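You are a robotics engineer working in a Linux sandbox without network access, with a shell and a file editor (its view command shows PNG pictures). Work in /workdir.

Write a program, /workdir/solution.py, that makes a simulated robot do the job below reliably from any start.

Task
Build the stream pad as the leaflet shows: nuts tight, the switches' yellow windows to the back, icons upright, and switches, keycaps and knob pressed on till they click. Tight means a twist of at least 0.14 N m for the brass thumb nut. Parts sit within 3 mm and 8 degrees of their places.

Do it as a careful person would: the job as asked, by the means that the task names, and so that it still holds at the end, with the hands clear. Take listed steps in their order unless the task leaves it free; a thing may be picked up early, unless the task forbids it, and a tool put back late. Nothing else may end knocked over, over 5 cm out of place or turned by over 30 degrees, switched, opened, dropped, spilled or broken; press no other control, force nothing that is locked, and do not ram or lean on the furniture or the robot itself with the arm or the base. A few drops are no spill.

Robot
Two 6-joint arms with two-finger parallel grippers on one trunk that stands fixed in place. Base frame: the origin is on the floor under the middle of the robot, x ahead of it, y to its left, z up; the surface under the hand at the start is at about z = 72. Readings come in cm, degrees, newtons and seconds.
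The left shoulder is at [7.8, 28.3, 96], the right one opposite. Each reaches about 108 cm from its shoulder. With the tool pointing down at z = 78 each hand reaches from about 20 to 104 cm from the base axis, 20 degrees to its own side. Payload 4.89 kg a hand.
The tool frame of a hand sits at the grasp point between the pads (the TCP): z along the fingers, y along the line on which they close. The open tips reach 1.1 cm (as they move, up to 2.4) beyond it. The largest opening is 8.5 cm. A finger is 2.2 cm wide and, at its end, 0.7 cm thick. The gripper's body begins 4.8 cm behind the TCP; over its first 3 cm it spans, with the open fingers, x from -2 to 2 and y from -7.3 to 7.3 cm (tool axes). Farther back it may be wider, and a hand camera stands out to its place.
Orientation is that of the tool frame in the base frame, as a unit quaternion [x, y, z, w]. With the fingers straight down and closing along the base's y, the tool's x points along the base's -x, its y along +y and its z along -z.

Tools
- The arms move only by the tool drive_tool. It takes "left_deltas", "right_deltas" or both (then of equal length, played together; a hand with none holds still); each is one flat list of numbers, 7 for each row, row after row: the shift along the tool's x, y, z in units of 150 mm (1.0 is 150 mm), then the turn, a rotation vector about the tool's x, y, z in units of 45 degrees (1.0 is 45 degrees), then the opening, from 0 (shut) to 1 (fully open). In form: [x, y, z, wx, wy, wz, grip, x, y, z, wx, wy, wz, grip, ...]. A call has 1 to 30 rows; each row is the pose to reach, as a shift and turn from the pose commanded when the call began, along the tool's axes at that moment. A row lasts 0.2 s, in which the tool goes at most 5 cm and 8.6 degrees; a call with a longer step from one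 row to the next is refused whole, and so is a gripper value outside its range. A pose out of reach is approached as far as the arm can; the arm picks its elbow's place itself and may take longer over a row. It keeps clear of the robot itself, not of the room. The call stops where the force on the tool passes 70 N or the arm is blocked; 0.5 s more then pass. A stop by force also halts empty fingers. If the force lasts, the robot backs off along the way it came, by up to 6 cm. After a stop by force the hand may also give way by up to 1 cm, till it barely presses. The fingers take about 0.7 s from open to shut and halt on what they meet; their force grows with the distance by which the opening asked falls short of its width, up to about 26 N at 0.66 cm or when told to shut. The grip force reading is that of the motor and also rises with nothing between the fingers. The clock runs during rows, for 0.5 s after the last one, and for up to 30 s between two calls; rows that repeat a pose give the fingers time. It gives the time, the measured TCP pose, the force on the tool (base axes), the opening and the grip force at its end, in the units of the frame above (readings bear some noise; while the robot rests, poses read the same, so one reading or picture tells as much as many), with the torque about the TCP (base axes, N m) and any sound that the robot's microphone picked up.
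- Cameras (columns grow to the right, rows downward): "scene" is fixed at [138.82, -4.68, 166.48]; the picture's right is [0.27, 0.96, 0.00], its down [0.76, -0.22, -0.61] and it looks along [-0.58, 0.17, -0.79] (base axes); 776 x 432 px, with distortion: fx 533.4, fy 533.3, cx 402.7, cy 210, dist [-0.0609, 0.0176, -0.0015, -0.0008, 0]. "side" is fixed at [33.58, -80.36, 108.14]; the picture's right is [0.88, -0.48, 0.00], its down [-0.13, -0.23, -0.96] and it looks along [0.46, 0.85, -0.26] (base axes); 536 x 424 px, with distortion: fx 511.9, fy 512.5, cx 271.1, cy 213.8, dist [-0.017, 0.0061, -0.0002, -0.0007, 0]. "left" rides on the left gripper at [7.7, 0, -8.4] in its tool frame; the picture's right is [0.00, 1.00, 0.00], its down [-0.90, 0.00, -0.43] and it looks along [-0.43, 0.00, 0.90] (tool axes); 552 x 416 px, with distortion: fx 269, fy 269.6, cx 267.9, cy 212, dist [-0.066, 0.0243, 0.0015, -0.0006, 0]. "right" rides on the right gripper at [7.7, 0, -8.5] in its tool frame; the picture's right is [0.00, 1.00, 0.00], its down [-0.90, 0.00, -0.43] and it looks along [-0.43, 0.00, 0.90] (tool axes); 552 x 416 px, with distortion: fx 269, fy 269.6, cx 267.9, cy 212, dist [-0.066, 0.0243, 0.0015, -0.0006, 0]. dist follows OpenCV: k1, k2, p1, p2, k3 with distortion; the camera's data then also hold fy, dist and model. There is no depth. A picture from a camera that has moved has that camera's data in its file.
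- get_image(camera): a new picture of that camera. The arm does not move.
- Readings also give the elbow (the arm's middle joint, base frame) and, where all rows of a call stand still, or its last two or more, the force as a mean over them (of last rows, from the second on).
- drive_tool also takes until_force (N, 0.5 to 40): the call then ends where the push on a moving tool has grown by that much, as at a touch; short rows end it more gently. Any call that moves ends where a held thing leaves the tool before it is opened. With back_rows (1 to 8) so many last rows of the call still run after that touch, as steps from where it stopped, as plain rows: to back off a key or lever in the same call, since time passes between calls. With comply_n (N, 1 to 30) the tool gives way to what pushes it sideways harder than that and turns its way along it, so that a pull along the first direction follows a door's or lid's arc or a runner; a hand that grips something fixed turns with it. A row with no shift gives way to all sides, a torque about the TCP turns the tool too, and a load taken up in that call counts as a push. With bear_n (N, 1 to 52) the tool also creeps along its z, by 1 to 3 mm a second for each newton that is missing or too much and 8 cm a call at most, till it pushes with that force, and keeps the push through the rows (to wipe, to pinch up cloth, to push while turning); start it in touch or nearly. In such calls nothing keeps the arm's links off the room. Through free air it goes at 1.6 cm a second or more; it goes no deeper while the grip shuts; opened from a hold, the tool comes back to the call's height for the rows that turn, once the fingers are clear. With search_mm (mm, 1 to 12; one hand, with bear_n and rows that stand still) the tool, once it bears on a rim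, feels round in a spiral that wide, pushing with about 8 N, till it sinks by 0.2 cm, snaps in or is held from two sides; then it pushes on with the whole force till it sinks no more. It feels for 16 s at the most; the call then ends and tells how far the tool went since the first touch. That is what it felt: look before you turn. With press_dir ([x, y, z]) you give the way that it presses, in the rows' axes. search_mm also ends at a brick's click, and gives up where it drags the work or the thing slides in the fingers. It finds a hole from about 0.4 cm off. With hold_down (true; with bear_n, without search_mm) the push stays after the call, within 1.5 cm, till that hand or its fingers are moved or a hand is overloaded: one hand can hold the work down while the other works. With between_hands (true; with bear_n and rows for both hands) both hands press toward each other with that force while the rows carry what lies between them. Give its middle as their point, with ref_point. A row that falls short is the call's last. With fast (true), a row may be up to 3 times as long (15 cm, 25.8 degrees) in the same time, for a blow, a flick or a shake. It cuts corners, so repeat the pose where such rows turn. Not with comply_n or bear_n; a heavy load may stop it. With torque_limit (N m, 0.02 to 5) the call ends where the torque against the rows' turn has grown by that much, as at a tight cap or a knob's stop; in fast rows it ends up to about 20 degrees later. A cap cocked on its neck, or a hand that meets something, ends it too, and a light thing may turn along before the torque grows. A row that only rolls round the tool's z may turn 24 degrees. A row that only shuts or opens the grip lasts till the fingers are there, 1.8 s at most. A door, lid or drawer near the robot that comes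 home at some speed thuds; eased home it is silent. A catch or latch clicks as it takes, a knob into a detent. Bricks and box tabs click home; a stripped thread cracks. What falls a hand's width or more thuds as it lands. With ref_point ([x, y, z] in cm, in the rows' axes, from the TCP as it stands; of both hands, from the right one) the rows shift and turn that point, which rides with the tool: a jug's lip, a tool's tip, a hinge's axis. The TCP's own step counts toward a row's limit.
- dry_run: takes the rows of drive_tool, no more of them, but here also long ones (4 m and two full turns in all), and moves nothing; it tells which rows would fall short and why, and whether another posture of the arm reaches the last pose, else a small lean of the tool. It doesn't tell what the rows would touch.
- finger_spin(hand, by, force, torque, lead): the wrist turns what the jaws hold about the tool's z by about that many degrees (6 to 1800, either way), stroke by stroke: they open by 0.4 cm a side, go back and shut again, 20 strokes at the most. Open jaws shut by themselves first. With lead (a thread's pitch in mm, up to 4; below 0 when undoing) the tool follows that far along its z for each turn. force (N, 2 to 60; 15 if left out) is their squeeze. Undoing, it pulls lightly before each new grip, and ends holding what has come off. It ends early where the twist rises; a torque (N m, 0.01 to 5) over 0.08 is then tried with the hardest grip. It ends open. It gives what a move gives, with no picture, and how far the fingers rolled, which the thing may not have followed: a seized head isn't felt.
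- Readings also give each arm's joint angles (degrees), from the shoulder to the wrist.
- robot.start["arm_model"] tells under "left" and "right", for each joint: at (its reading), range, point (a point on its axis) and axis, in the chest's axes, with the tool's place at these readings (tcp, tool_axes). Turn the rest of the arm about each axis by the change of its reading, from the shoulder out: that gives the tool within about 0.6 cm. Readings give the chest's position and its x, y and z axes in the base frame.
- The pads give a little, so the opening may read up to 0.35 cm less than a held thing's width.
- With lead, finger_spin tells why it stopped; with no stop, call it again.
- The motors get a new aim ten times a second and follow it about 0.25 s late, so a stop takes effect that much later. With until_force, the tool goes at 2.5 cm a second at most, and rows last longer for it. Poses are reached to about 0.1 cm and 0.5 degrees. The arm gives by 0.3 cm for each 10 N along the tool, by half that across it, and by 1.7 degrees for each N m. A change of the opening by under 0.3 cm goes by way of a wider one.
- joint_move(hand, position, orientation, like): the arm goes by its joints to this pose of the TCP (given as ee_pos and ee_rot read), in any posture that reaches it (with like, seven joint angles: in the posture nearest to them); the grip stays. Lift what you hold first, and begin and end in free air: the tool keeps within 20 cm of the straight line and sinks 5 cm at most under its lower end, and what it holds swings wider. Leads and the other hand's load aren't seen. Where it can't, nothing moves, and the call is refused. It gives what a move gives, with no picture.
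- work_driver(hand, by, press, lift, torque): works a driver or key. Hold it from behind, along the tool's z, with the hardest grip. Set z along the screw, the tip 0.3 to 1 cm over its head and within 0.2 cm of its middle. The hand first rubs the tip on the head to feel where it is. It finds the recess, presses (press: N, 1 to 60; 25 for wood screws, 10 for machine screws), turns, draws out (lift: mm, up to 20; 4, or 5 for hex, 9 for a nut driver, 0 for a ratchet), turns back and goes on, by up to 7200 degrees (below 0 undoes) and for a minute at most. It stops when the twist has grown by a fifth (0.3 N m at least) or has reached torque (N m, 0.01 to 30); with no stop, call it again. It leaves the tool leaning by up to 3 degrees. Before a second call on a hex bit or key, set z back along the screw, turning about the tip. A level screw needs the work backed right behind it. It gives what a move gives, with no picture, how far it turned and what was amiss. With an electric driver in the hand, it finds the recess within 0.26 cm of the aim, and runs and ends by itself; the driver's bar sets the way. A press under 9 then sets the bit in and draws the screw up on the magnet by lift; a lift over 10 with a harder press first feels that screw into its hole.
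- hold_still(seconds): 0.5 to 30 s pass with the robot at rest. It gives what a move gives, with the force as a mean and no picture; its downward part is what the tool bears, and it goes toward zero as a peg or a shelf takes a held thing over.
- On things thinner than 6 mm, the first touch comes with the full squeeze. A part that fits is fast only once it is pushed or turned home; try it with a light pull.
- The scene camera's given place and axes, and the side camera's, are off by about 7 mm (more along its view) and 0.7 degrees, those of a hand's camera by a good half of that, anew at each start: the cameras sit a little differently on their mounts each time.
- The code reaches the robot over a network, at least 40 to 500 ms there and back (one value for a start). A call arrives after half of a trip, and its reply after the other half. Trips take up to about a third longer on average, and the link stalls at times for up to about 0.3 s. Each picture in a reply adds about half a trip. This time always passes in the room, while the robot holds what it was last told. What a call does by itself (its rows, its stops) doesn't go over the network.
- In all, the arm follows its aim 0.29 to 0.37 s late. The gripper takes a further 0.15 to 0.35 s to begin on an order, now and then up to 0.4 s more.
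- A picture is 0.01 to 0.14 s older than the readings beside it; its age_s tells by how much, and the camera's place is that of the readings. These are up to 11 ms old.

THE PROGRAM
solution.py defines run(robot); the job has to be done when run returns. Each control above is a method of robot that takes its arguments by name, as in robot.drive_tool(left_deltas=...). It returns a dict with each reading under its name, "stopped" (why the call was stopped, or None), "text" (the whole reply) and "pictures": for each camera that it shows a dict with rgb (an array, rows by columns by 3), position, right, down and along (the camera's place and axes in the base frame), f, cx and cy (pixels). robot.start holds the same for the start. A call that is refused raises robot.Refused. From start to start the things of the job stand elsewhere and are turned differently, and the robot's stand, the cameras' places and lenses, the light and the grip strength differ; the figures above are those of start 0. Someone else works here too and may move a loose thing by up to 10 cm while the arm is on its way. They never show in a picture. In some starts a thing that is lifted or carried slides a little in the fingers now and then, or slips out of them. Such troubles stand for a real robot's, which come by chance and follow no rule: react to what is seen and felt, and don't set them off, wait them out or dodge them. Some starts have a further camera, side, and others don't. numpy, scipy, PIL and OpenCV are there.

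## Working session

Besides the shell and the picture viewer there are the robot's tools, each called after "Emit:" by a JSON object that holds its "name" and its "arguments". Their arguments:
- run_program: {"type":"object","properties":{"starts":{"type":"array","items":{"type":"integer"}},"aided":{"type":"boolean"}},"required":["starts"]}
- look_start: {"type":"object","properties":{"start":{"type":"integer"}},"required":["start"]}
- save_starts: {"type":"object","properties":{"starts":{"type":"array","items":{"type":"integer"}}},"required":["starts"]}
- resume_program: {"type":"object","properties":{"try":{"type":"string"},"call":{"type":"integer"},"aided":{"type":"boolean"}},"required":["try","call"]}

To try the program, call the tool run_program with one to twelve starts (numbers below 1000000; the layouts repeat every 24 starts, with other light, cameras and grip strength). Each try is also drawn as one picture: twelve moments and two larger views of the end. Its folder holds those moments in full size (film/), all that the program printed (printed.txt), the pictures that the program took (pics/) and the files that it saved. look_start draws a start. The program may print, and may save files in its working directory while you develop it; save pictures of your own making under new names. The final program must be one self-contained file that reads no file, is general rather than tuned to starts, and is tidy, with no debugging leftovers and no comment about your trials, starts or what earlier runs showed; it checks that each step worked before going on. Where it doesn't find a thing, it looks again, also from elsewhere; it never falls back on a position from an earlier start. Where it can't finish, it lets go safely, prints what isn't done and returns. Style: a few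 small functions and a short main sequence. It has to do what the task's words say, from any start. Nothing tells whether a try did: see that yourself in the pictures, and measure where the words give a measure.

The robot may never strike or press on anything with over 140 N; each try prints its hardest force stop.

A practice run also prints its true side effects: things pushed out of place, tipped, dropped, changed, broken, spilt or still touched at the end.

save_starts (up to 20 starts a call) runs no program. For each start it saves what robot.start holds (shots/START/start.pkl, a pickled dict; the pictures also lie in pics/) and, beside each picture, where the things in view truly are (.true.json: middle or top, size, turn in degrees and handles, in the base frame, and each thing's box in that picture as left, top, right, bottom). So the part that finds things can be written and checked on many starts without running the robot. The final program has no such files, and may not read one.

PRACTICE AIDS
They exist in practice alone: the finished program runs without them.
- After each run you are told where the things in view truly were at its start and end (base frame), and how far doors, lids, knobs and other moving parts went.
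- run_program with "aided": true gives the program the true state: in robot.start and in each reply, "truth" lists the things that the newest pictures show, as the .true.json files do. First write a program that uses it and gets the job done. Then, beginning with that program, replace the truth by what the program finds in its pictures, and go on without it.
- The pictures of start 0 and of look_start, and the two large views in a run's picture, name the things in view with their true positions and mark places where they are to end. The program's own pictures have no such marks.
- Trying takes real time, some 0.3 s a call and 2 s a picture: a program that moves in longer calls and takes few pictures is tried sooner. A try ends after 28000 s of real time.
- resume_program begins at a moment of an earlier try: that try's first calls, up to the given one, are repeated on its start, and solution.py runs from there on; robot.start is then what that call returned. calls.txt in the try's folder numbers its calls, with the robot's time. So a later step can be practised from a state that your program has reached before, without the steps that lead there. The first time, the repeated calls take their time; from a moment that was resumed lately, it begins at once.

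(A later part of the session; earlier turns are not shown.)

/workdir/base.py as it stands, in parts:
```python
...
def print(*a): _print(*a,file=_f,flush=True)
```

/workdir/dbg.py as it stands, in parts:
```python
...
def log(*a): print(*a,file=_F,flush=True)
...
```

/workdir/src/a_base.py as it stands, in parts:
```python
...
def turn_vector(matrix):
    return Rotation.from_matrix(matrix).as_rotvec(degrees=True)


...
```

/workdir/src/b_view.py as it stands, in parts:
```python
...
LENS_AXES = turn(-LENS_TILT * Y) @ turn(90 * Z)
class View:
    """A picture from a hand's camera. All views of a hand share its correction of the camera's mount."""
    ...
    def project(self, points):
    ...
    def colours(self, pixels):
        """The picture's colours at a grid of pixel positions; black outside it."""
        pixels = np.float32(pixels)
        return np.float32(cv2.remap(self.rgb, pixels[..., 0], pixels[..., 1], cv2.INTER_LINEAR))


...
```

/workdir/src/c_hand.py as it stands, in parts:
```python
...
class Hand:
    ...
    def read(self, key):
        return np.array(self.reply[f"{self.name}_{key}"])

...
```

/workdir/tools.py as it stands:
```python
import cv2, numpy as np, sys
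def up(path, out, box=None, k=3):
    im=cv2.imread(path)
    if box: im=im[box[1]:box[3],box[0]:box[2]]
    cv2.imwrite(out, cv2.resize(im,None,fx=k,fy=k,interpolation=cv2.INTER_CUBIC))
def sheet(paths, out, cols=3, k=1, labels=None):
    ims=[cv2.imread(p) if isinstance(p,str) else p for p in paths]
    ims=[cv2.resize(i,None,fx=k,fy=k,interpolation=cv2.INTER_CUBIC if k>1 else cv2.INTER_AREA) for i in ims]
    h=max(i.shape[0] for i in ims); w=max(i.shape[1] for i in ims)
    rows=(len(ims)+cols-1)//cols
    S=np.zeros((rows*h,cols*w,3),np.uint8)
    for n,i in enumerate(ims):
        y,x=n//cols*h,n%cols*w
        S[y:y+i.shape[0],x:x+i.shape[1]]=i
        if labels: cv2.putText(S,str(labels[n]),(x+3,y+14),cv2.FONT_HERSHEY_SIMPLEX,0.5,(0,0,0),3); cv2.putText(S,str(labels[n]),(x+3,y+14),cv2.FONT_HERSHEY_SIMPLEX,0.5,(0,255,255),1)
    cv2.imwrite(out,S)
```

Emit:
{"name": "run_program", "arguments": {"starts": [3,4,5,13,15,20], "aided": true}}

```text
start 3: the program ran to its end; ended at 105 s after 85 calls; force stops 0; side effects: none; picture: runs/014_start3/film.png
truly, at the start (base frame, cm): pad circuit board middle [76.7, 24.5, 74.8], turned -90.0 degrees; plate foam middle [85.7, 24.5, 74.1], turned -90.0 degrees; switch plate middle [94.7, 24.5, 74.0], turned -90.0 degrees; brass thumb nut middle [64.4, -2.5, 72.7], turned -149.0 degrees; brass thumb nut middle [94.0, -14.8, 73.6], turned -38.0 degrees; hot swap switch middle [84.9, -43.7, 72.8], turned -99.0 degrees; hot swap switch middle [66.4, -12.3, 72.7], turned 42.0 degrees; hot swap switch middle [89.4, -8.7, 73.7], turned 51.0 degrees; hot swap switch middle [72.8, -25.5, 73.7], turned 124.0 degrees; hot swap switch middle [70.3, -3.7, 73.7], turned 17.0 degrees; hot swap switch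 middle [100.7, -17.8, 73.7], turned -58.0 degrees; hot swap switch middle [75.4, -29.0, 73.7], turned -23.0 degrees; red icon keycap middle [68.5, -22.7, 72.9], turned 112.0 degrees; orange icon keycap middle [86.3, -16.3, 73.4], turned -45.0 degrees; yellow icon keycap middle [100.8, -35.4, 73.4], turned -22.0 degrees; green icon keycap middle [76.1, -38.8, 73.4], turned 60.0 degrees
truly, at the end (base frame, cm): pad circuit board middle [76.7, 24.5, 74.8], turned -90.0 degrees; plate foam middle [85.7, 24.5, 74.1], turned -90.0 degrees; switch plate middle [94.7, 24.5, 74.0], turned -90.0 degrees; brass thumb nut middle [64.4, -2.5, 72.7], turned -149.0 degrees; brass thumb nut middle [94.0, -14.8, 73.6], turned -38.0 degrees; hot swap switch middle [84.9, -43.7, 72.8], turned -99.0 degrees; hot swap switch middle [66.4, -12.3, 72.7], turned 42.0 degrees; hot swap switch middle [89.4, -8.7, 73.7], turned 51.0 degrees; hot swap switch middle [72.8, -25.5, 73.7], turned 124.0 degrees; hot swap switch middle [70.3, -3.7, 73.7], turned 17.0 degrees; hot swap switch middle [100.7, -17.8, 73.7], turned -58.0 degrees; hot swap switch middle [75.4, -29.0, 73.7], turned -23.0 degrees; red icon keycap middle [68.5, -22.7, 72.9], turned 112.0 degrees; orange icon keycap middle [86.3, -16.3, 73.4], turned -45.0 degrees; yellow icon keycap middle [100.8, -35.4, 73.4], turned -22.0 degrees; green icon keycap middle [76.1, -38.8, 73.4], turned 60.0 degrees

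start 4: the program ran to its end; ended at 95 s after 91 calls; force stops 0; side effects: none; picture: runs/014_start4/film.png
truly, at the start (base frame, cm): pad circuit board middle [66.7, 34.5, 74.8], turned -90.0 degrees; plate foam middle [75.7, 34.5, 74.1], turned -90.0 degrees; switch plate middle [84.7, 34.5, 74.0], turned -90.0 degrees; brass thumb nut middle [97.2, 14.5, 72.7], turned 1.0 degrees; brass thumb nut middle [58.3, 14.3, 73.0], turned 56.0 degrees; hot swap switch middle [86.3, 16.2, 73.7], turned 169.0 degrees; hot swap switch middle [60.7, -14.7, 73.7], turned -97.0 degrees; hot swap switch middle [76.5, -30.1, 73.8], turned 69.0 degrees; hot swap switch middle [93.2, -20.7, 72.8], turned 10.0 degrees; hot swap switch middle [87.1, -10.6, 73.7], turned 121.0 degrees; hot swap switch middle [73.0, -25.8, 73.7], turned -70.0 degrees; hot swap switch middle [66.4, -10.8, 73.7], turned -128.0 degrees; red icon keycap middle [91.1, 1.2, 73.4], turned -93.0 degrees; orange icon keycap middle [67.7, -26.0, 73.4], turned 95.0 degrees; yellow icon keycap middle [58.5, -0.2, 72.9], turned -126.0 degrees; green icon keycap middle [91.6, -36.3, 72.5], turned 139.0 degrees
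truly, at the end (base frame, cm): pad circuit board middle [66.7, 34.5, 74.8], turned -90.0 degrees; plate foam middle [75.7, 34.5, 74.1], turned -90.0 degrees; switch plate middle [84.7, 34.5, 74.0], turned -90.0 degrees; brass thumb nut middle [97.2, 14.5, 72.7], turned 1.0 degrees; brass thumb nut middle [58.3, 14.3, 73.0], turned 56.0 degrees; hot swap switch middle [86.3, 16.2, 73.7], turned 169.0 degrees; hot swap switch middle [60.7, -14.7, 73.7], turned -97.0 degrees; hot swap switch middle [76.5, -30.1, 73.8], turned 69.0 degrees; hot swap switch middle [93.2, -20.7, 72.8], turned 10.0 degrees; hot swap switch middle [87.1, -10.6, 73.7], turned 121.0 degrees; hot swap switch middle [73.0, -25.8, 73.7], turned -70.0 degrees; hot swap switch middle [66.4, -10.8, 73.7], turned -128.0 degrees; red icon keycap middle [91.1, 1.2, 73.4], turned -93.0 degrees; orange icon keycap middle [67.7, -26.0, 73.4], turned 95.0 degrees; yellow icon keycap middle [58.5, -0.2, 72.9], turned -126.0 degrees; green icon keycap middle [91.6, -36.3, 72.5], turned 139.0 degrees

start 5: the program ran to its end; ended at 110 s after 87 calls; force stops 0; side effects: none; picture: runs/014_start5/film.png
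truly, at the start (base frame, cm): pad circuit board middle [66.7, 24.5, 74.8], turned -90.0 degrees; plate foam middle [75.7, 24.5, 74.1], turned -90.0 degrees; switch plate middle [84.7, 24.5, 74.0], turned -90.0 degrees; brass thumb nut middle [81.9, 8.7, 73.6], turned 125.0 degrees; brass thumb nut middle [90.7, -7.2, 73.6], turned 123.0 degrees; hot swap switch middle [61.2, -9.4, 73.7], turned 44.0 degrees; hot swap switch middle [93.2, -36.4, 72.7], turned -117.0 degrees; hot swap switch middle [69.4, -40.5, 73.7], turned -154.0 degrees; hot swap switch middle [88.5, -34.7, 73.7], turned -65.0 degrees; hot swap switch middle [78.4, 3.3, 73.7], turned 15.0 degrees; hot swap switch middle [90.5, -1.6, 73.7], turned 145.0 degrees; hot swap switch middle [58.1, -18.4, 72.8], turned 29.0 degrees; red icon keycap middle [68.5, -30.6, 73.4], turned 155.0 degrees; orange icon keycap middle [58.9, 6.4, 73.0], turned 142.0 degrees; yellow icon keycap middle [73.2, -41.0, 73.4], turned -170.0 degrees; green icon keycap middle [71.2, -25.6, 73.4], turned -164.0 degrees
truly, at the end (base frame, cm): pad circuit board middle [66.7, 24.5, 74.8], turned -90.0 degrees; plate foam middle [75.7, 24.5, 74.1], turned -90.0 degrees; switch plate middle [84.7, 24.5, 74.0], turned -90.0 degrees; brass thumb nut middle [81.9, 8.7, 73.6], turned 125.0 degrees; brass thumb nut middle [90.7, -7.2, 73.6], turned 123.0 degrees; hot swap switch middle [61.2, -9.4, 73.7], turned 44.0 degrees; hot swap switch middle [93.2, -36.4, 72.7], turned -117.0 degrees; hot swap switch middle [69.4, -40.5, 73.7], turned -154.0 degrees; hot swap switch middle [88.5, -34.7, 73.7], turned -65.0 degrees; hot swap switch middle [78.4, 3.3, 73.7], turned 15.0 degrees; hot swap switch middle [90.5, -1.6,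 73.7], turned 145.0 degrees; hot swap switch middle [58.1, -18.4, 72.8], turned 29.0 degrees; red icon keycap middle [68.5, -30.6, 73.4], turned 155.0 degrees; orange icon keycap middle [58.9, 6.4, 73.0], turned 142.0 degrees; yellow icon keycap middle [73.2, -41.0, 73.4], turned -170.0 degrees; green icon keycap middle [71.2, -25.6, 73.4], turned -164.0 degrees

start 13: the program ran to its end; ended at 98 s after 89 calls; force stops 0; side effects: none; picture: runs/014_start13/film.png
truly, at the start (base frame, cm): pad circuit board middle [71.7, 39.5, 74.8], turned -90.0 degrees; plate foam middle [80.7, 39.5, 74.1], turned -90.0 degrees; switch plate middle [89.7, 39.5, 74.0], turned -90.0 degrees; brass thumb nut middle [66.4, 21.5, 73.6], turned 6.0 degrees; brass thumb nut middle [103.2, 12.8, 72.7], turned -25.0 degrees; hot swap switch middle [65.2, -0.7, 73.7], turned -61.0 degrees; hot swap switch middle [61.8, -2.8, 72.8], turned 62.0 degrees; hot swap switch middle [69.5, -25.1, 73.7], turned 110.0 degrees; hot swap switch middle [83.2, -9.1, 73.7], turned 93.0 degrees; hot swap switch middle [61.0, 6.1, 72.8], turned 124.0 degrees; hot swap switch middle [97.6, -30.0, 72.7], turned 11.0 degrees; hot swap switch middle [65.6, 3.7, 73.7], turned -140.0 degrees; red icon keycap middle [85.4, 21.1, 73.4], turned 96.0 degrees; orange icon keycap middle [99.4, 1.8, 72.5], turned -172.0 degrees; yellow icon keycap middle [93.7, -20.7, 73.4], turned 134.0 degrees; green icon keycap middle [102.9, -30.7, 72.5], turned 4.0 degrees
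truly, at the end (base frame, cm): pad circuit board middle [71.7, 39.5, 74.8], turned -90.0 degrees; plate foam middle [80.7, 39.5, 74.1], turned -90.0 degrees; switch plate middle [89.7, 39.5, 74.0], turned -90.0 degrees; brass thumb nut middle [66.4, 21.5, 73.6], turned 6.0 degrees; brass thumb nut middle [103.2, 12.8, 72.7], turned -25.0 degrees; hot swap switch middle [65.2, -0.7, 73.7], turned -61.0 degrees; hot swap switch middle [61.8, -2.8, 72.8], turned 62.0 degrees; hot swap switch middle [69.5, -25.1, 73.7], turned 110.0 degrees; hot swap switch middle [83.2, -9.1, 73.7], turned 93.0 degrees; hot swap switch middle [61.0, 6.1, 72.8], turned 124.0 degrees; hot swap switch middle [97.6, -30.0, 72.7], turned 11.0 degrees; hot swap switch middle [65.6, 3.7, 73.7], turned -140.0 degrees; red icon keycap middle [85.4, 21.1, 73.4], turned 96.0 degrees; orange icon keycap middle [99.4, 1.8, 72.5], turned -172.0 degrees; yellow icon keycap middle [93.7, -20.7, 73.4], turned 134.0 degrees; green icon keycap middle [102.9, -30.7, 72.5], turned 4.0 degrees

start 15: the program ran to its end; ended at 106 s after 85 calls; force stops 0; side effects: none; picture: runs/014_start15/film.png
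truly, at the start (base frame, cm): pad circuit board middle [76.7, 44.5, 74.8], turned -90.0 degrees; plate foam middle [85.7, 44.5, 74.1], turned -90.0 degrees; switch plate middle [94.7, 44.5, 74.0], turned -90.0 degrees; brass thumb nut middle [69.8, 25.9, 73.6], turned 5.0 degrees; brass thumb nut middle [71.0, 46.6, 73.6], turned 137.0 degrees; hot swap switch middle [92.3, 24.4, 73.7], turned 68.0 degrees; hot swap switch middle [71.1, 7.9, 73.7], turned 103.0 degrees; hot swap switch middle [75.8, 5.1, 73.7], turned -70.0 degrees; hot swap switch middle [98.8, -23.1, 72.8], turned 130.0 degrees; hot swap switch middle [89.5, -24.5, 72.8], turned 84.0 degrees; hot swap switch middle [92.3, -0.7, 73.7], turned 12.0 degrees; hot swap switch middle [85.1, -13.7, 73.7], turned -117.0 degrees; red icon keycap middle [65.4, 10.9, 72.5], turned -131.0 degrees; orange icon keycap middle [65.5, 16.1, 72.5], turned -55.0 degrees; yellow icon keycap middle [81.7, -16.9, 73.4], turned -96.0 degrees; green icon keycap middle [68.7, -0.1, 72.9], turned -100.0 degrees
truly, at the end (base frame, cm): pad circuit board middle [76.7, 44.5, 74.8], turned -90.0 degrees; plate foam middle [85.7, 44.5, 74.1], turned -90.0 degrees; switch plate middle [94.7, 44.5, 74.0], turned -90.0 degrees; brass thumb nut middle [69.8, 25.9, 73.6], turned 5.0 degrees; brass thumb nut middle [71.0, 46.6, 73.6], turned 137.0 degrees; hot swap switch middle [92.3, 24.4, 73.7], turned 68.0 degrees; hot swap switch middle [71.1, 7.9, 73.7], turned 103.0 degrees; hot swap switch middle [75.8, 5.1, 73.7], turned -70.0 degrees; hot swap switch middle [98.8, -23.1, 72.8], turned 130.0 degrees; hot swap switch middle [89.5, -24.5, 72.8], turned 84.0 degrees; hot swap switch middle [92.3, -0.7, 73.7], turned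 12.0 degrees; hot swap switch middle [85.1, -13.7, 73.7], turned -117.0 degrees; red icon keycap middle [65.4, 10.9, 72.5], turned -131.0 degrees; orange icon keycap middle [65.5, 16.1, 72.5], turned -55.0 degrees; yellow icon keycap middle [81.7, -16.9, 73.4], turned -96.0 degrees; green icon keycap middle [68.7, -0.1, 72.9], turned -100.0 degrees

start 20: the program ran to its end; ended at 99 s after 91 calls; force stops 0; side effects: none; picture: runs/014_start20/film.png
truly, at the start (base frame, cm): pad circuit board middle [66.7, 34.5, 74.8], turned -90.0 degrees; plate foam middle [75.7, 34.5, 74.1], turned -90.0 degrees; switch plate middle [84.7, 34.5, 74.0], turned -90.0 degrees; brass thumb nut middle [56.5, 16.0, 72.7], turned -49.0 degrees; brass thumb nut middle [56.9, 26.5, 72.7], turned -121.0 degrees; hot swap switch middle [90.3, -34.5, 72.8], turned -22.0 degrees; hot swap switch middle [63.0, -24.5, 73.7], turned -9.0 degrees; hot swap switch middle [80.8, 3.4, 73.7], turned 35.0 degrees; hot swap switch middle [90.2, -8.1, 73.7], turned 159.0 degrees; hot swap switch middle [94.0, -12.4, 72.7], turned -34.0 degrees; hot swap switch middle [92.6, -19.5, 72.8], turned -178.0 degrees; hot swap switch middle [66.0, -17.1, 73.7], turned 130.0 degrees; red icon keycap middle [67.5, -28.4, 73.4], turned 94.0 degrees; orange icon keycap middle [81.6, -32.7, 72.8], turned 97.0 degrees; yellow icon keycap middle [62.2, 8.3, 73.4], turned -20.0 degrees; green icon keycap middle [89.6, 7.2, 73.4], turned 123.0 degrees
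truly, at the end (base frame, cm): pad circuit board middle [66.7, 34.5, 74.8], turned -90.0 degrees; plate foam middle [75.7, 34.5, 74.1], turned -90.0 degrees; switch plate middle [84.7, 34.5, 74.0], turned -90.0 degrees; brass thumb nut middle [56.5, 16.0, 72.7], turned -49.0 degrees; brass thumb nut middle [56.9, 26.5, 72.7], turned -121.0 degrees; hot swap switch middle [90.3, -34.5, 72.8], turned -22.0 degrees; hot swap switch middle [63.0, -24.5, 73.7], turned -9.0 degrees; hot swap switch middle [80.8, 3.4, 73.7], turned 35.0 degrees; hot swap switch middle [90.2, -8.1, 73.7], turned 159.0 degrees; hot swap switch middle [94.0, -12.4, 72.7], turned -34.0 degrees; hot swap switch middle [92.6, -19.5, 72.8], turned -178.0 degrees; hot swap switch middle [66.0, -17.1, 73.7], turned 130.0 degrees; red icon keycap middle [67.5, -28.4, 73.4], turned 94.0 degrees; orange icon keycap middle [81.6, -32.7, 72.8], turned 97.0 degrees; yellow icon keycap middle [62.2, 8.3, 73.4], turned -20.0 degrees; green icon keycap middle [89.6, 7.2, 73.4], turned 123.0 degrees
```

```bash
cd /workdir; for d in runs/014*; do echo $d; grep -a '!' $d/log.txt | cut -c1-200 | tail -3; done; free -m
```

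```text
runs/014_start13
! wall 141 cpu 1
runs/014_start15
! wall 134 cpu 1
runs/014_start20
! wall 142 cpu 1
runs/014_start3
! wall 134 cpu 1
runs/014_start4
! wall 134 cpu 1
runs/014_start5
! wall 150 cpu 1
               total        used        free      shared  buff/cache   available
Mem:            3987         294        3594          13         320        3692
Swap:              0           0           0
```

```bash
cd /workdir && cat > lib.py <<'E'
import glob,pickle,sys,time
exec(''.join(open(f).read() for f in sorted(glob.glob('/workdir/src/*.py'))))
from tools import sheet
np.set_printoptions(suppress=True,precision=2,linewidth=200)
def load(d):
    L=pickle.load(open(d+'/log.pkl','rb')); M={'left':np.zeros(6),'right':np.zeros(6),'scene':np.zeros(6)}
    for l in L:
        if 'pic' in l: l['v']=View(l['pic'],M[l['cam']])
    return L
def bgr(a): return np.clip(a,0,255).astype(np.uint8)[...,::-1].copy()
E
cat > t4.py <<'E'
from lib import *
L=load('runs/014_start3')
sheet([bgr(l['v'].rgb) for l in L if l['tag']=='survey'],'tmp/a.png',3,.8)
ims=[]
for s in (3,4,5,13,15,20):
    L=load(f'runs/014_start{s}'); V=[l['v'] for l in L if l['tag']=='survey']
    P=np.stack(np.broadcast_arrays(np.arange(110,50,-1/7)[:,None],np.arange(58,-58,-1/7)[None],72.9),-1)
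    best=np.full(P.shape[:2],-1e9); im=np.zeros(P.shape,np.float32)
    for v in V:
        uv=v.project(P); sc=-np.abs(uv[...,1]-170); m=sc>best; im[m]=v.colours(uv)[m]; best[m]=sc[m]
    ims.append(bgr(im))
sheet(ims,'tmp/b.png',2,1,(3,4,5,13,15,20))
E
python3 t4.py
```

```text
(no output)
```

View /workdir/tmp/a.png

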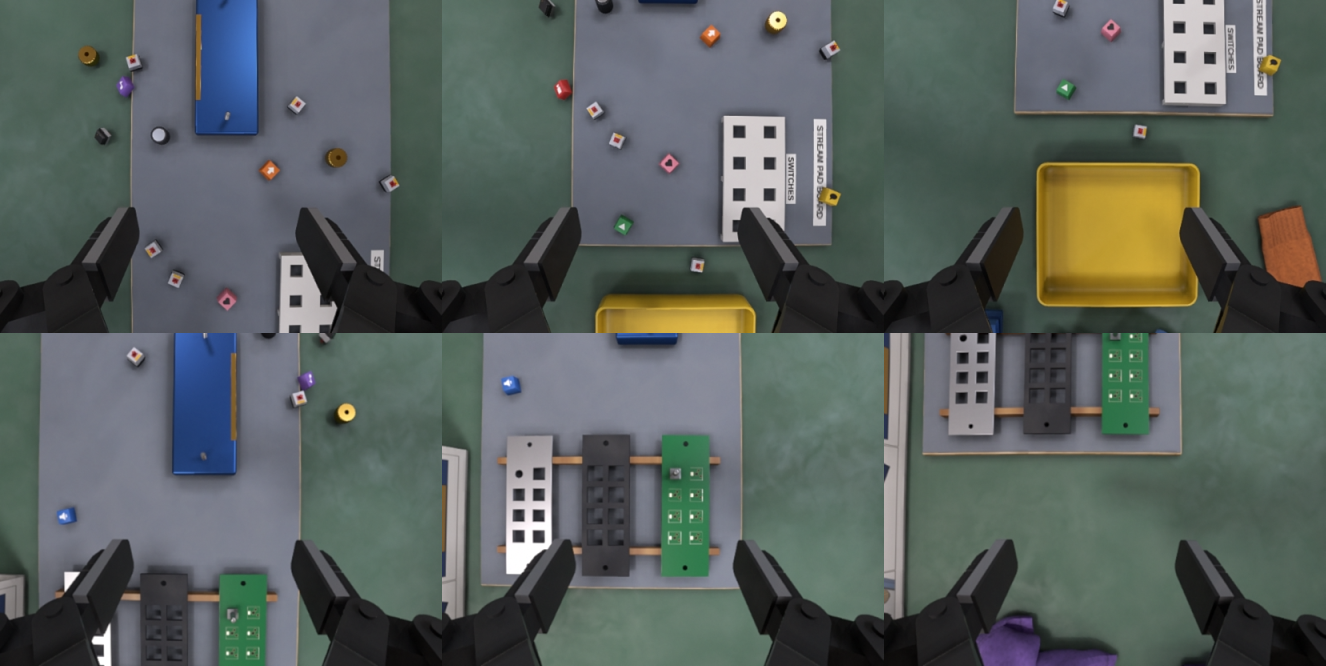

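View /workdir/tmp/b.png

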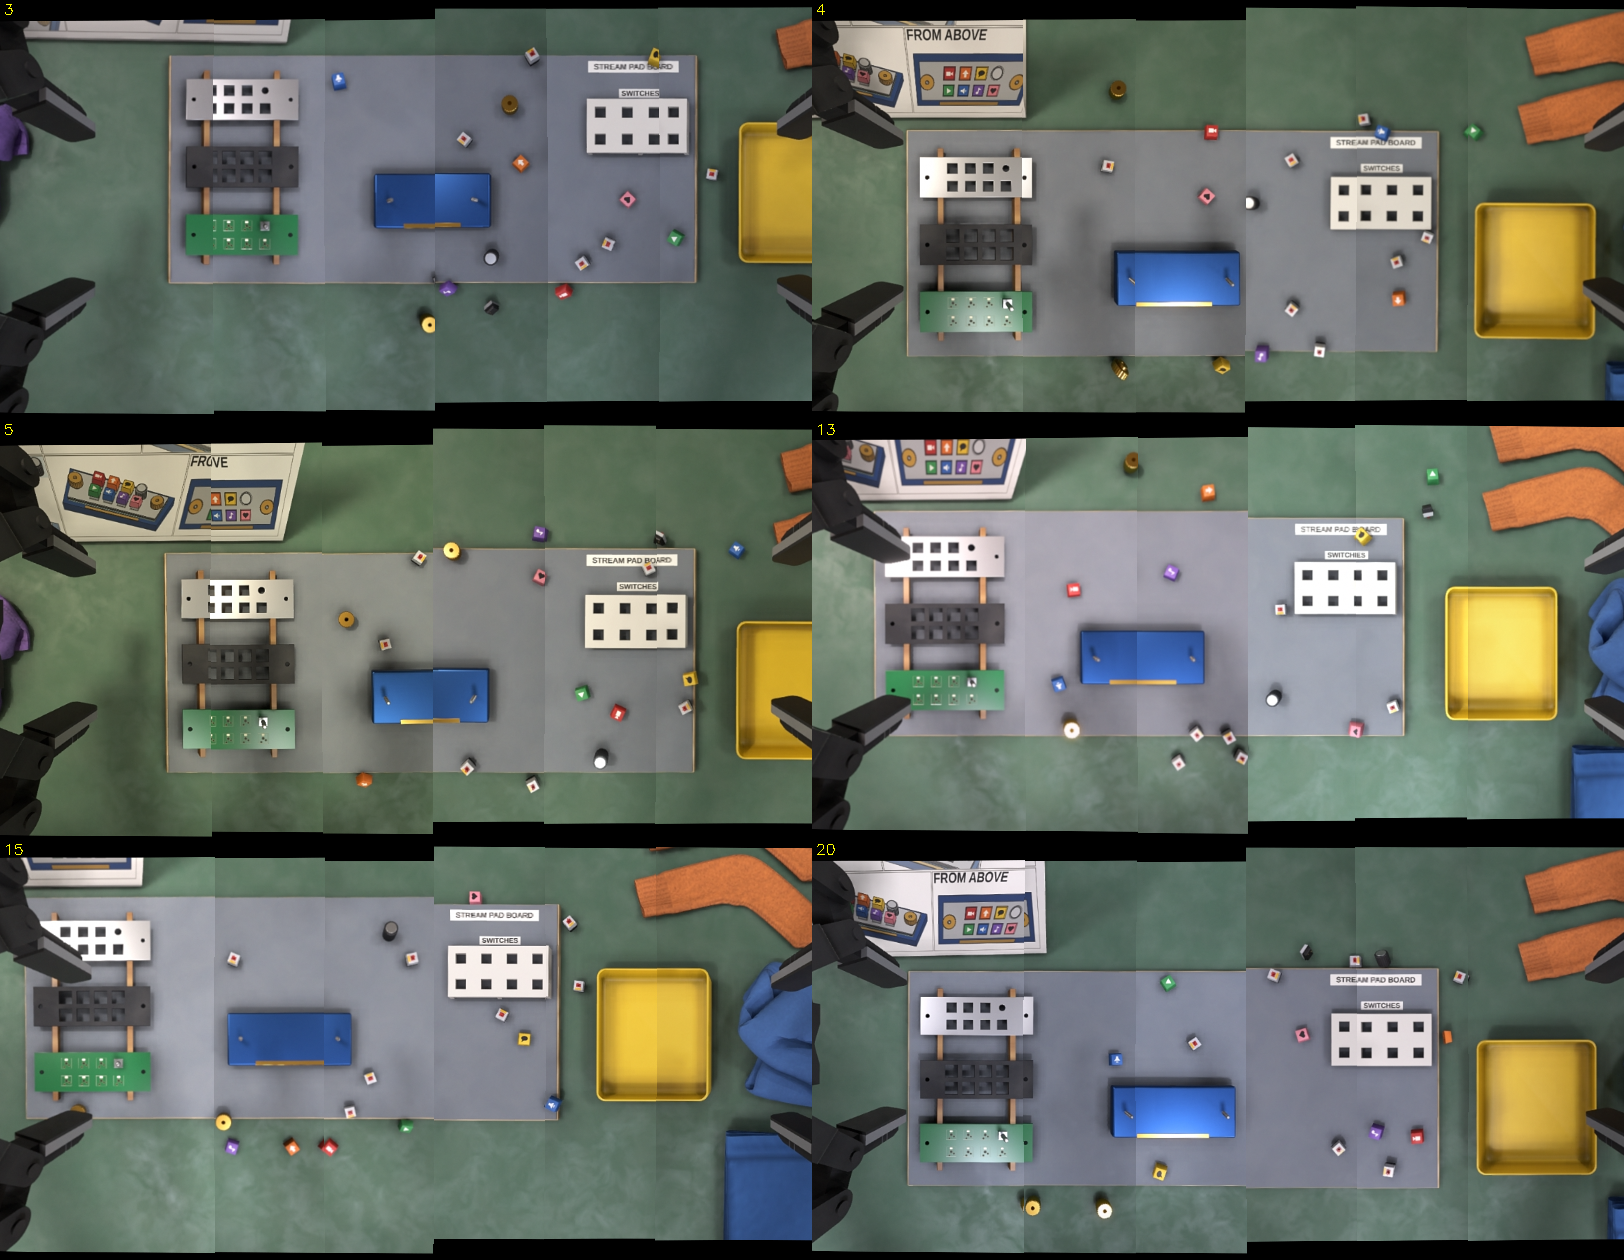

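```bash
cd /workdir && cat > t5.py <<'E'
from lib import *
ims=[];lab=[]
for s in (3,4,5,13,15,20):
    L=load(f'runs/014_start{s}'); n=0
    for l in L:
        if l['tag']=='close':
            t=l['part']
            if t['tilt']<10 and not (s in(3,13) and t['centre'][1]>-20 and t['centre'][1]<13 and t['centre'][0]>83): continue
            u,v=l['v'].project(np.array(t['centre'])).astype(int)
            ims.append(bgr(l['v'].rgb[v-32:v+32,u-32:u+32])); lab.append(f"{s} {t['name'][:5]} t{t['tilt']} y{t['yaw']:.0f}")
print(len(ims)); sheet(ims,'tmp/a.png',8,3,lab)
E
python3 t5.py
```

```text
36
```

View /workdir/tmp/a.png

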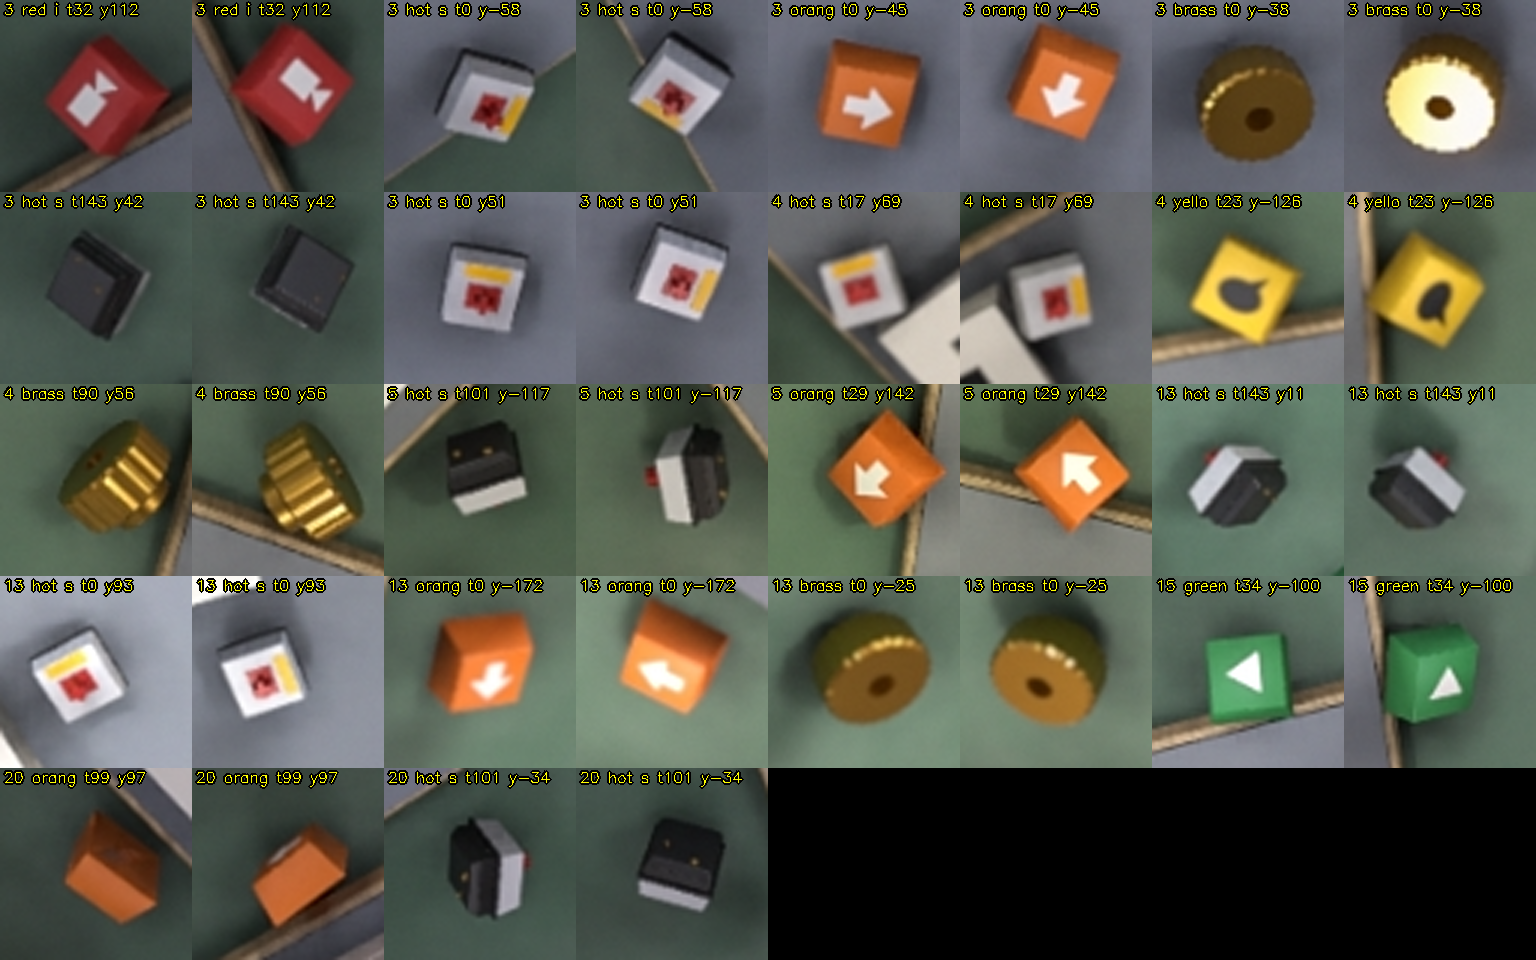

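```bash
cd /workdir && cat > t6.py <<'E'
from lib import *
PCB={3:(76.7,24.5),4:(66.7,34.5),5:(66.7,24.5),13:(71.7,39.5),15:(76.7,44.5),20:(66.7,34.5)}
for s,p in PCB.items():
    L=load(f'runs/014_start{s}'); c=np.array(p)+[4.5,-28]
    G=np.stack(np.broadcast_arrays(c[0]+np.arange(-10,16,.5)[:,None],c[1]+np.arange(-25,18,.5)[None],72.9),-1)
    for cam in('left','right'):
        out=[];off=[]
        for l in L:
            if l['cam']!=cam: continue
            v=l['v']; uv=v.project(G); ok=(uv[...,0]>0)&(uv[...,0]<550)&(uv[...,1]>0)&(uv[...,1]<250)
            P,A=v.given; Rt=A@LENS_AXES.T; off.append(np.r_[P-l['r'][cam+'_ee_pos'],Rt.ravel(),turn_vector(Rt@Rotation.from_quat(l['r'][cam+'_ee_rot']).as_matrix().T)])
            if ok.sum()>500: out.append(np.median(v.colours(uv)[ok],0))
        out=np.array(out); off=np.array(off)
        A=np.concatenate([np.c_[np.eye(3),o[3:12].reshape(3,3)] for o in off]); x=np.linalg.lstsq(A,off[:,:3].ravel(),rcond=None)[0]
        print(s,cam,len(out),'board',out.mean(0).round(),'G range',out[:,1].min(),out[:,1].max(),'chroma sd',(out/out[:,1:2]).std(0)[[0,2]],'| bias,lens',x,'res',(A@x-off[:,:3].ravel()).std().round(3),'rot',off[:,12:].mean(0),off[:,12:].std(0))
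E
python3 t6.py
```

```text
3 left 2 board [124. 128. 142.] G range 120.0 135.0 chroma sd [0.   0.01] | bias,lens [ -73.8   -32.27 -116.3    29.14  -74.23 -126.88] res 0.031 rot [-0.11 -0.1   0.01] [0.06 0.07 0.04]
3 right 14 board [102. 106. 120.] G range 82.0 120.0 chroma sd [0.01 0.03] | bias,lens [ 0.01 -0.13  0.1   7.69  0.01 -8.41] res 0.023 rot [-0.11 -0.   -0.  ] [0.06 0.07 0.09]
4 left 7 board [120. 120. 123.] G range 110.0 137.0 chroma sd [0.01 0.02] | bias,lens [ 0.06  0.05 -0.05  7.69  0.   -8.43] res 0.021 rot [-0.01 -0.    0.03] [0.04 0.03 0.05]
4 right 10 board [124. 125. 129.] G range 96.0 139.0 chroma sd [0.01 0.01] | bias,lens [ 0.01  0.09 -0.06  7.68  0.01 -8.55] res 0.028 rot [-0.02 -0.01  0.  ] [0.05 0.06 0.05]
5 left 7 board [130. 131. 124.] G range 126.0 139.0 chroma sd [0.   0.02] | bias,lens [-0.01  0.06 -0.08  7.69  0.01 -8.47] res 0.021 rot [-0.08  0.05  0.08] [0.06 0.05 0.05]
5 right 12 board [120. 121. 120.] G range 110.0 136.0 chroma sd [0.01 0.01] | bias,lens [-0.07  0.07  0.05  7.7  -0.   -8.44] res 0.021 rot [-0.05  0.05  0.06] [0.04 0.05 0.04]
13 left 9 board [152. 148. 162.] G range 115.0 170.0 chroma sd [0.01 0.03] | bias,lens [ 0.07 -0.05 -0.09  7.69 -0.02 -8.48] res 0.018 rot [-0.01 -0.   -0.05] [0.03 0.06 0.04]
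13 right 5 board [148. 152. 162.] G range 135.0 171.0 chroma sd [0.   0.01] | bias,lens [ 0.11  0.01  0.06  7.69 -0.01 -8.45] res 0.017 rot [ 0.01 -0.   -0.06] [0.04 0.08 0.04]
15 left 11 board [140. 143. 154.] G range 108.0 164.0 chroma sd [0.01 0.03] | bias,lens [ 0.08 -0.03 -0.09  7.7  -0.   -8.49] res 0.023 rot [ 0.05 -0.02 -0.09] [0.08 0.07 0.06]
15 right 6 board [130. 131. 142.] G range 101.0 141.0 chroma sd [0. 0.] | bias,lens [ 0.09  0.    0.08  7.69 -0.01 -8.42] res 0.02 rot [ 0.04 -0.04 -0.06] [0.06 0.05 0.05]
20 left 9 board [123. 128. 147.] G range 99.0 141.0 chroma sd [0.01 0.02] | bias,lens [ 0.04 -0.04 -0.02  7.69 -0.01 -8.44] res 0.02 rot [0.02 0.   0.01] [0.05 0.04 0.06]
20 right 6 board [121. 123. 138.] G range 113.0 129.0 chroma sd [0. 0.] | bias,lens [ 0.09 -0.01 -0.04  7.7  -0.   -8.52] res 0.015 rot [0.02 0.03 0.04] [0.06 0.06 0.05]
```

```bash
cd /workdir && cat >> lib.py <<'E'
MAN={3:dict(blue=(338,80),pink=(628,199),purple=(449,288),knob=(490,258)),4:dict(blue=(570,131),pink=(395,196),purple=(449,354),knob=(438,203)),5:dict(purple=(540,113),pink=(541,157),blue=(737,129),knob=(600,340)),13:dict(purple=(359,152),blue=(247,264),pink=(544,310),knob=(461,278)),15:dict(pink=(475,57),purple=(232,307),blue=(552,265),knob=(391,91)),20:dict(blue=(305,218),pink=(490,194),purple=(565,292),knob=(571,117))}
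def things(L):
    T={}
    for l in L:
        t=l.get('truth') or []
        for x in (t['things'] if isinstance(t,dict) else t): T[(x['name'],*np.round(x['centre'][:2]))]=x
    return list(T.values())
def kindof(n): return 'switch' if 'swap' in n else 'nut' if 'nut' in n else n.split()[0] if 'keycap' in n else n
E
cat > t7.py <<'E'
from lib import *
def grey(rgb):
    p=rgb[::3,::3].reshape(-1,3).astype(float)+1
    m=(abs(p[:,0]/p[:,1]-1)<.12)&(abs(p[:,2]/p[:,1]-1.07)<.2)&(p[:,1]>70)&(p[:,1]<200)
    return np.median(p[m],0),m.sum()
from collections import defaultdict
C=defaultdict(list); ims=[]
for s in MAN:
    L=load(f'runs/014_start{s}'); V=[l['v'] for l in L if l['tag']=='survey']
    print(s,[grey(l['v'].rgb)[1] for l in L if l['tag']=='close'][::2])
    P=[(k,np.array([110-r/7,58-c/7,72.9])) for k,(c,r) in MAN[s].items()]+[(kindof(t['name']),np.array(t['centre'])) for t in things(L) if 'keycap' in t['name']]
    for k,p in P:
        v=min(V,key=lambda v:abs(v.project(p)[1]-150)); u,w=v.project(p).astype(int); g,_=grey(v.rgb)
        crop=v.rgb[max(w-14,0):w+14,u-14:u+14]
        if k in('knob','blue','purple','pink'): ims.append(bgr(crop))
        c=(crop/g).reshape(-1,3); sat=np.ptp(c,axis=1); C[k].append(np.median(c[np.argsort(-sat)[:90]],0))
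for k in C: print(k,*np.array(C[k]))
sheet(ims,'tmp/a.png',8,6)
E
python3 t7.py; ls runs/005_start0/pics | wc -l; python3 - <<'E'
import sys; sys.path.insert(0,'/workdir')
import os; os.chdir('/workdir')
from lib import *
L=pickle.load(open('runs/005_start0/log.pkl','rb'))
print([(i,l['tag']) for i,l in enumerate(L)])
E
```

```text
3 [np.int64(7547), np.int64(10347), np.int64(6253), np.int64(13460), np.int64(11083), np.int64(7215), np.int64(12981), np.int64(16608), np.int64(16074), np.int64(5151), np.int64(14858), np.int64(8358), np.int64(3817)]
4 [np.int64(2397), np.int64(8869), np.int64(13275), np.int64(12211), np.int64(6008), np.int64(8479), np.int64(14222), np.int64(13912), np.int64(6506), np.int64(11470), np.int64(8365), np.int64(8542), np.int64(13191)]
5 [np.int64(9292), np.int64(9346), np.int64(5555), np.int64(9832), np.int64(14870), np.int64(15946), np.int64(6376), np.int64(8532), np.int64(13474), np.int64(13766), np.int64(16459), np.int64(8162), np.int64(13798)]
13 [np.int64(3424), np.int64(4112), np.int64(8550), np.int64(6605), np.int64(16993), np.int64(5502), np.int64(7883), np.int64(11873), np.int64(8352), np.int64(6323), np.int64(9547), np.int64(15670), np.int64(9825)]
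15 [np.int64(4889), np.int64(4376), np.int64(12536), np.int64(14302), np.int64(15804), np.int64(6581), np.int64(12348), np.int64(9070), np.int64(6281), np.int64(6018), np.int64(14419), np.int64(8876), np.int64(4483)]
20 [np.int64(3248), np.int64(8045), np.int64(10421), np.int64(9689), np.int64(7504), np.int64(13185), np.int64(10621), np.int64(12173), np.int64(13065), np.int64(10549), np.int64(10129), np.int64(6460), np.int64(4686)]
blue [0.55 0.86 1.34] [0.55 0.83 1.3 ] [0.55 0.83 1.28] [0.55 0.8  1.21] [0.57 0.86 1.32] [0.62 0.92 1.4 ]
pink [1.94 1.18 1.21] [1.86 1.14 1.19] [1.89 1.19 1.24] [1.29 0.78 0.82] [1.89 1.2  1.22] [1.87 1.16 1.19]
purple [1.08 0.77 1.34] [1.07 0.79 1.32] [1.05 0.76 1.3 ] [1.06 0.76 1.31] [1.13 0.83 1.37] [1.14 0.81 1.36]
knob [1.68 1.65 1.58] [1.9  1.83 1.74] [1.02 1.03 0.98] [1.58 1.54 1.44] [0.88 0.82 0.75] [0.62 0.73 0.59]
red [1.6  0.58 0.53] [1.58 0.54 0.48] [1.49 0.52 0.47] [1.51 0.61 0.58] [1.47 0.61 0.57] [1.58 0.58 0.53]
orange [1.93 1.04 0.48] [1.82 1.01 0.52] [1.43 0.73 0.32] [1.53 0.92 0.46] [1.64 0.92 0.52] [1.81 0.96 0.43]
yellow [1.89 1.53 0.52] [1.58 1.3  0.49] [1.8  1.47 0.5 ] [1.59 1.4  0.57] [1.86 1.54 0.59] [1.9  1.59 0.66]
green [0.64 1.24 0.72] [0.67 1.23 0.71] [0.67 1.25 0.74] [0.6  1.14 0.67] [0.61 1.1  0.68] [0.67 1.26 0.75]
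78
[(0, 'fingers1.00'), (1, 'fingers0.65'), (2, 'fingers0.35'), (3, 'fingers0.20'), (4, 'fingers0.00'), (5, 'hot swap switch'), (6, 'hot swap switch'), (7, 'hot swap switch'), (8, 'hot swap switch'), (9, 'hot swap switch'), (10, 'hot swap switch grasp'), (11, 'hot swap switch inhand'), (12, 'hot swap switch under'), (13, 'hot swap switch under'), (14, 'hot swap switch under'), (15, 'green icon keycap'), (16, 'green icon keycap'), (17, 'green icon keycap'), (18, 'green icon keycap'), (19, 'green icon keycap'), (20, 'green icon keycap grasp'), (21, 'green icon keycap inhand'), (22, 'green icon keycap under'), (23, 'green icon keycap under'), (24, 'green icon keycap under'), (25, 'nut'), (26, 'nut'), (27, 'nut'), (28, 'knob'), (29, 'knob'), (30, 'knob')]
```

View /workdir/tmp/a.png

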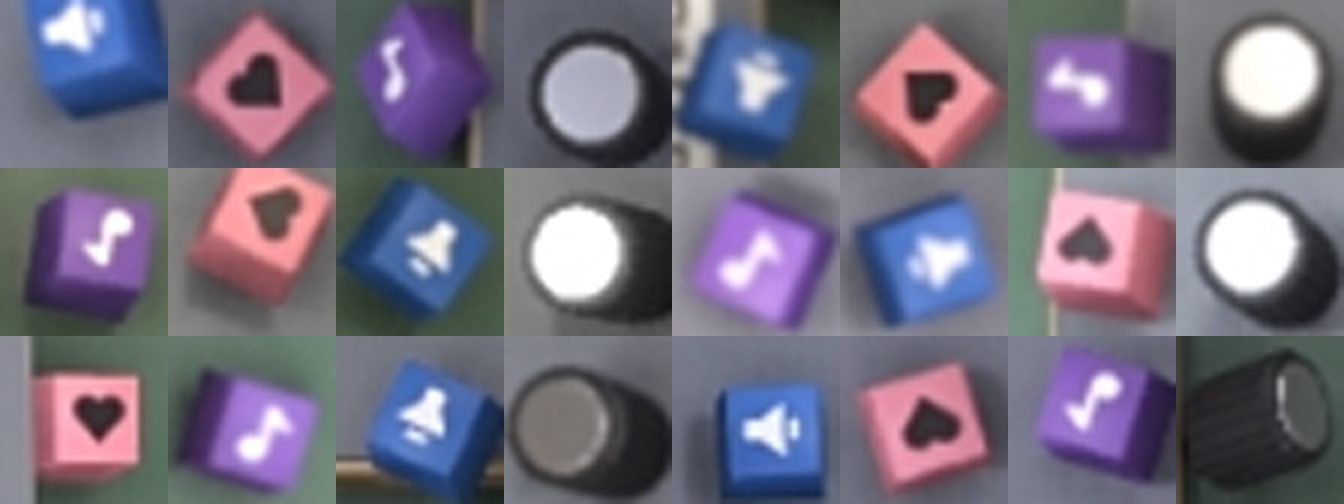

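```bash
cd /workdir && cat > t8.py <<'E'
from lib import *
L=pickle.load(open('runs/005_start0/log.pkl','rb'))
print(L[5].keys())
ims=[]
M={'right':np.r_[0.254,0.083,0.225,0.031,0.126,0.121],'left':np.r_[0.074,0.368,0.652,-0.17,-0.128,0.208]}
for i in (5,6,7,8,9,11,12,13,14,21,22,23,24,25,26,27,28,29,30):
    l=L[i]; im=l['pic']['rgb']; c=(268,212)
    if 'inhand' in l['tag']: c=(268,180)
    ims.append(bgr(im[c[1]-45:c[1]+45,c[0]-45:c[0]+45]))
sheet(ims,'tmp/a.png',7,2.5)
E
python3 t8.py
```

```text
dict_keys(['cam', 'tag', 'pic', 'truth', 'r'])
```

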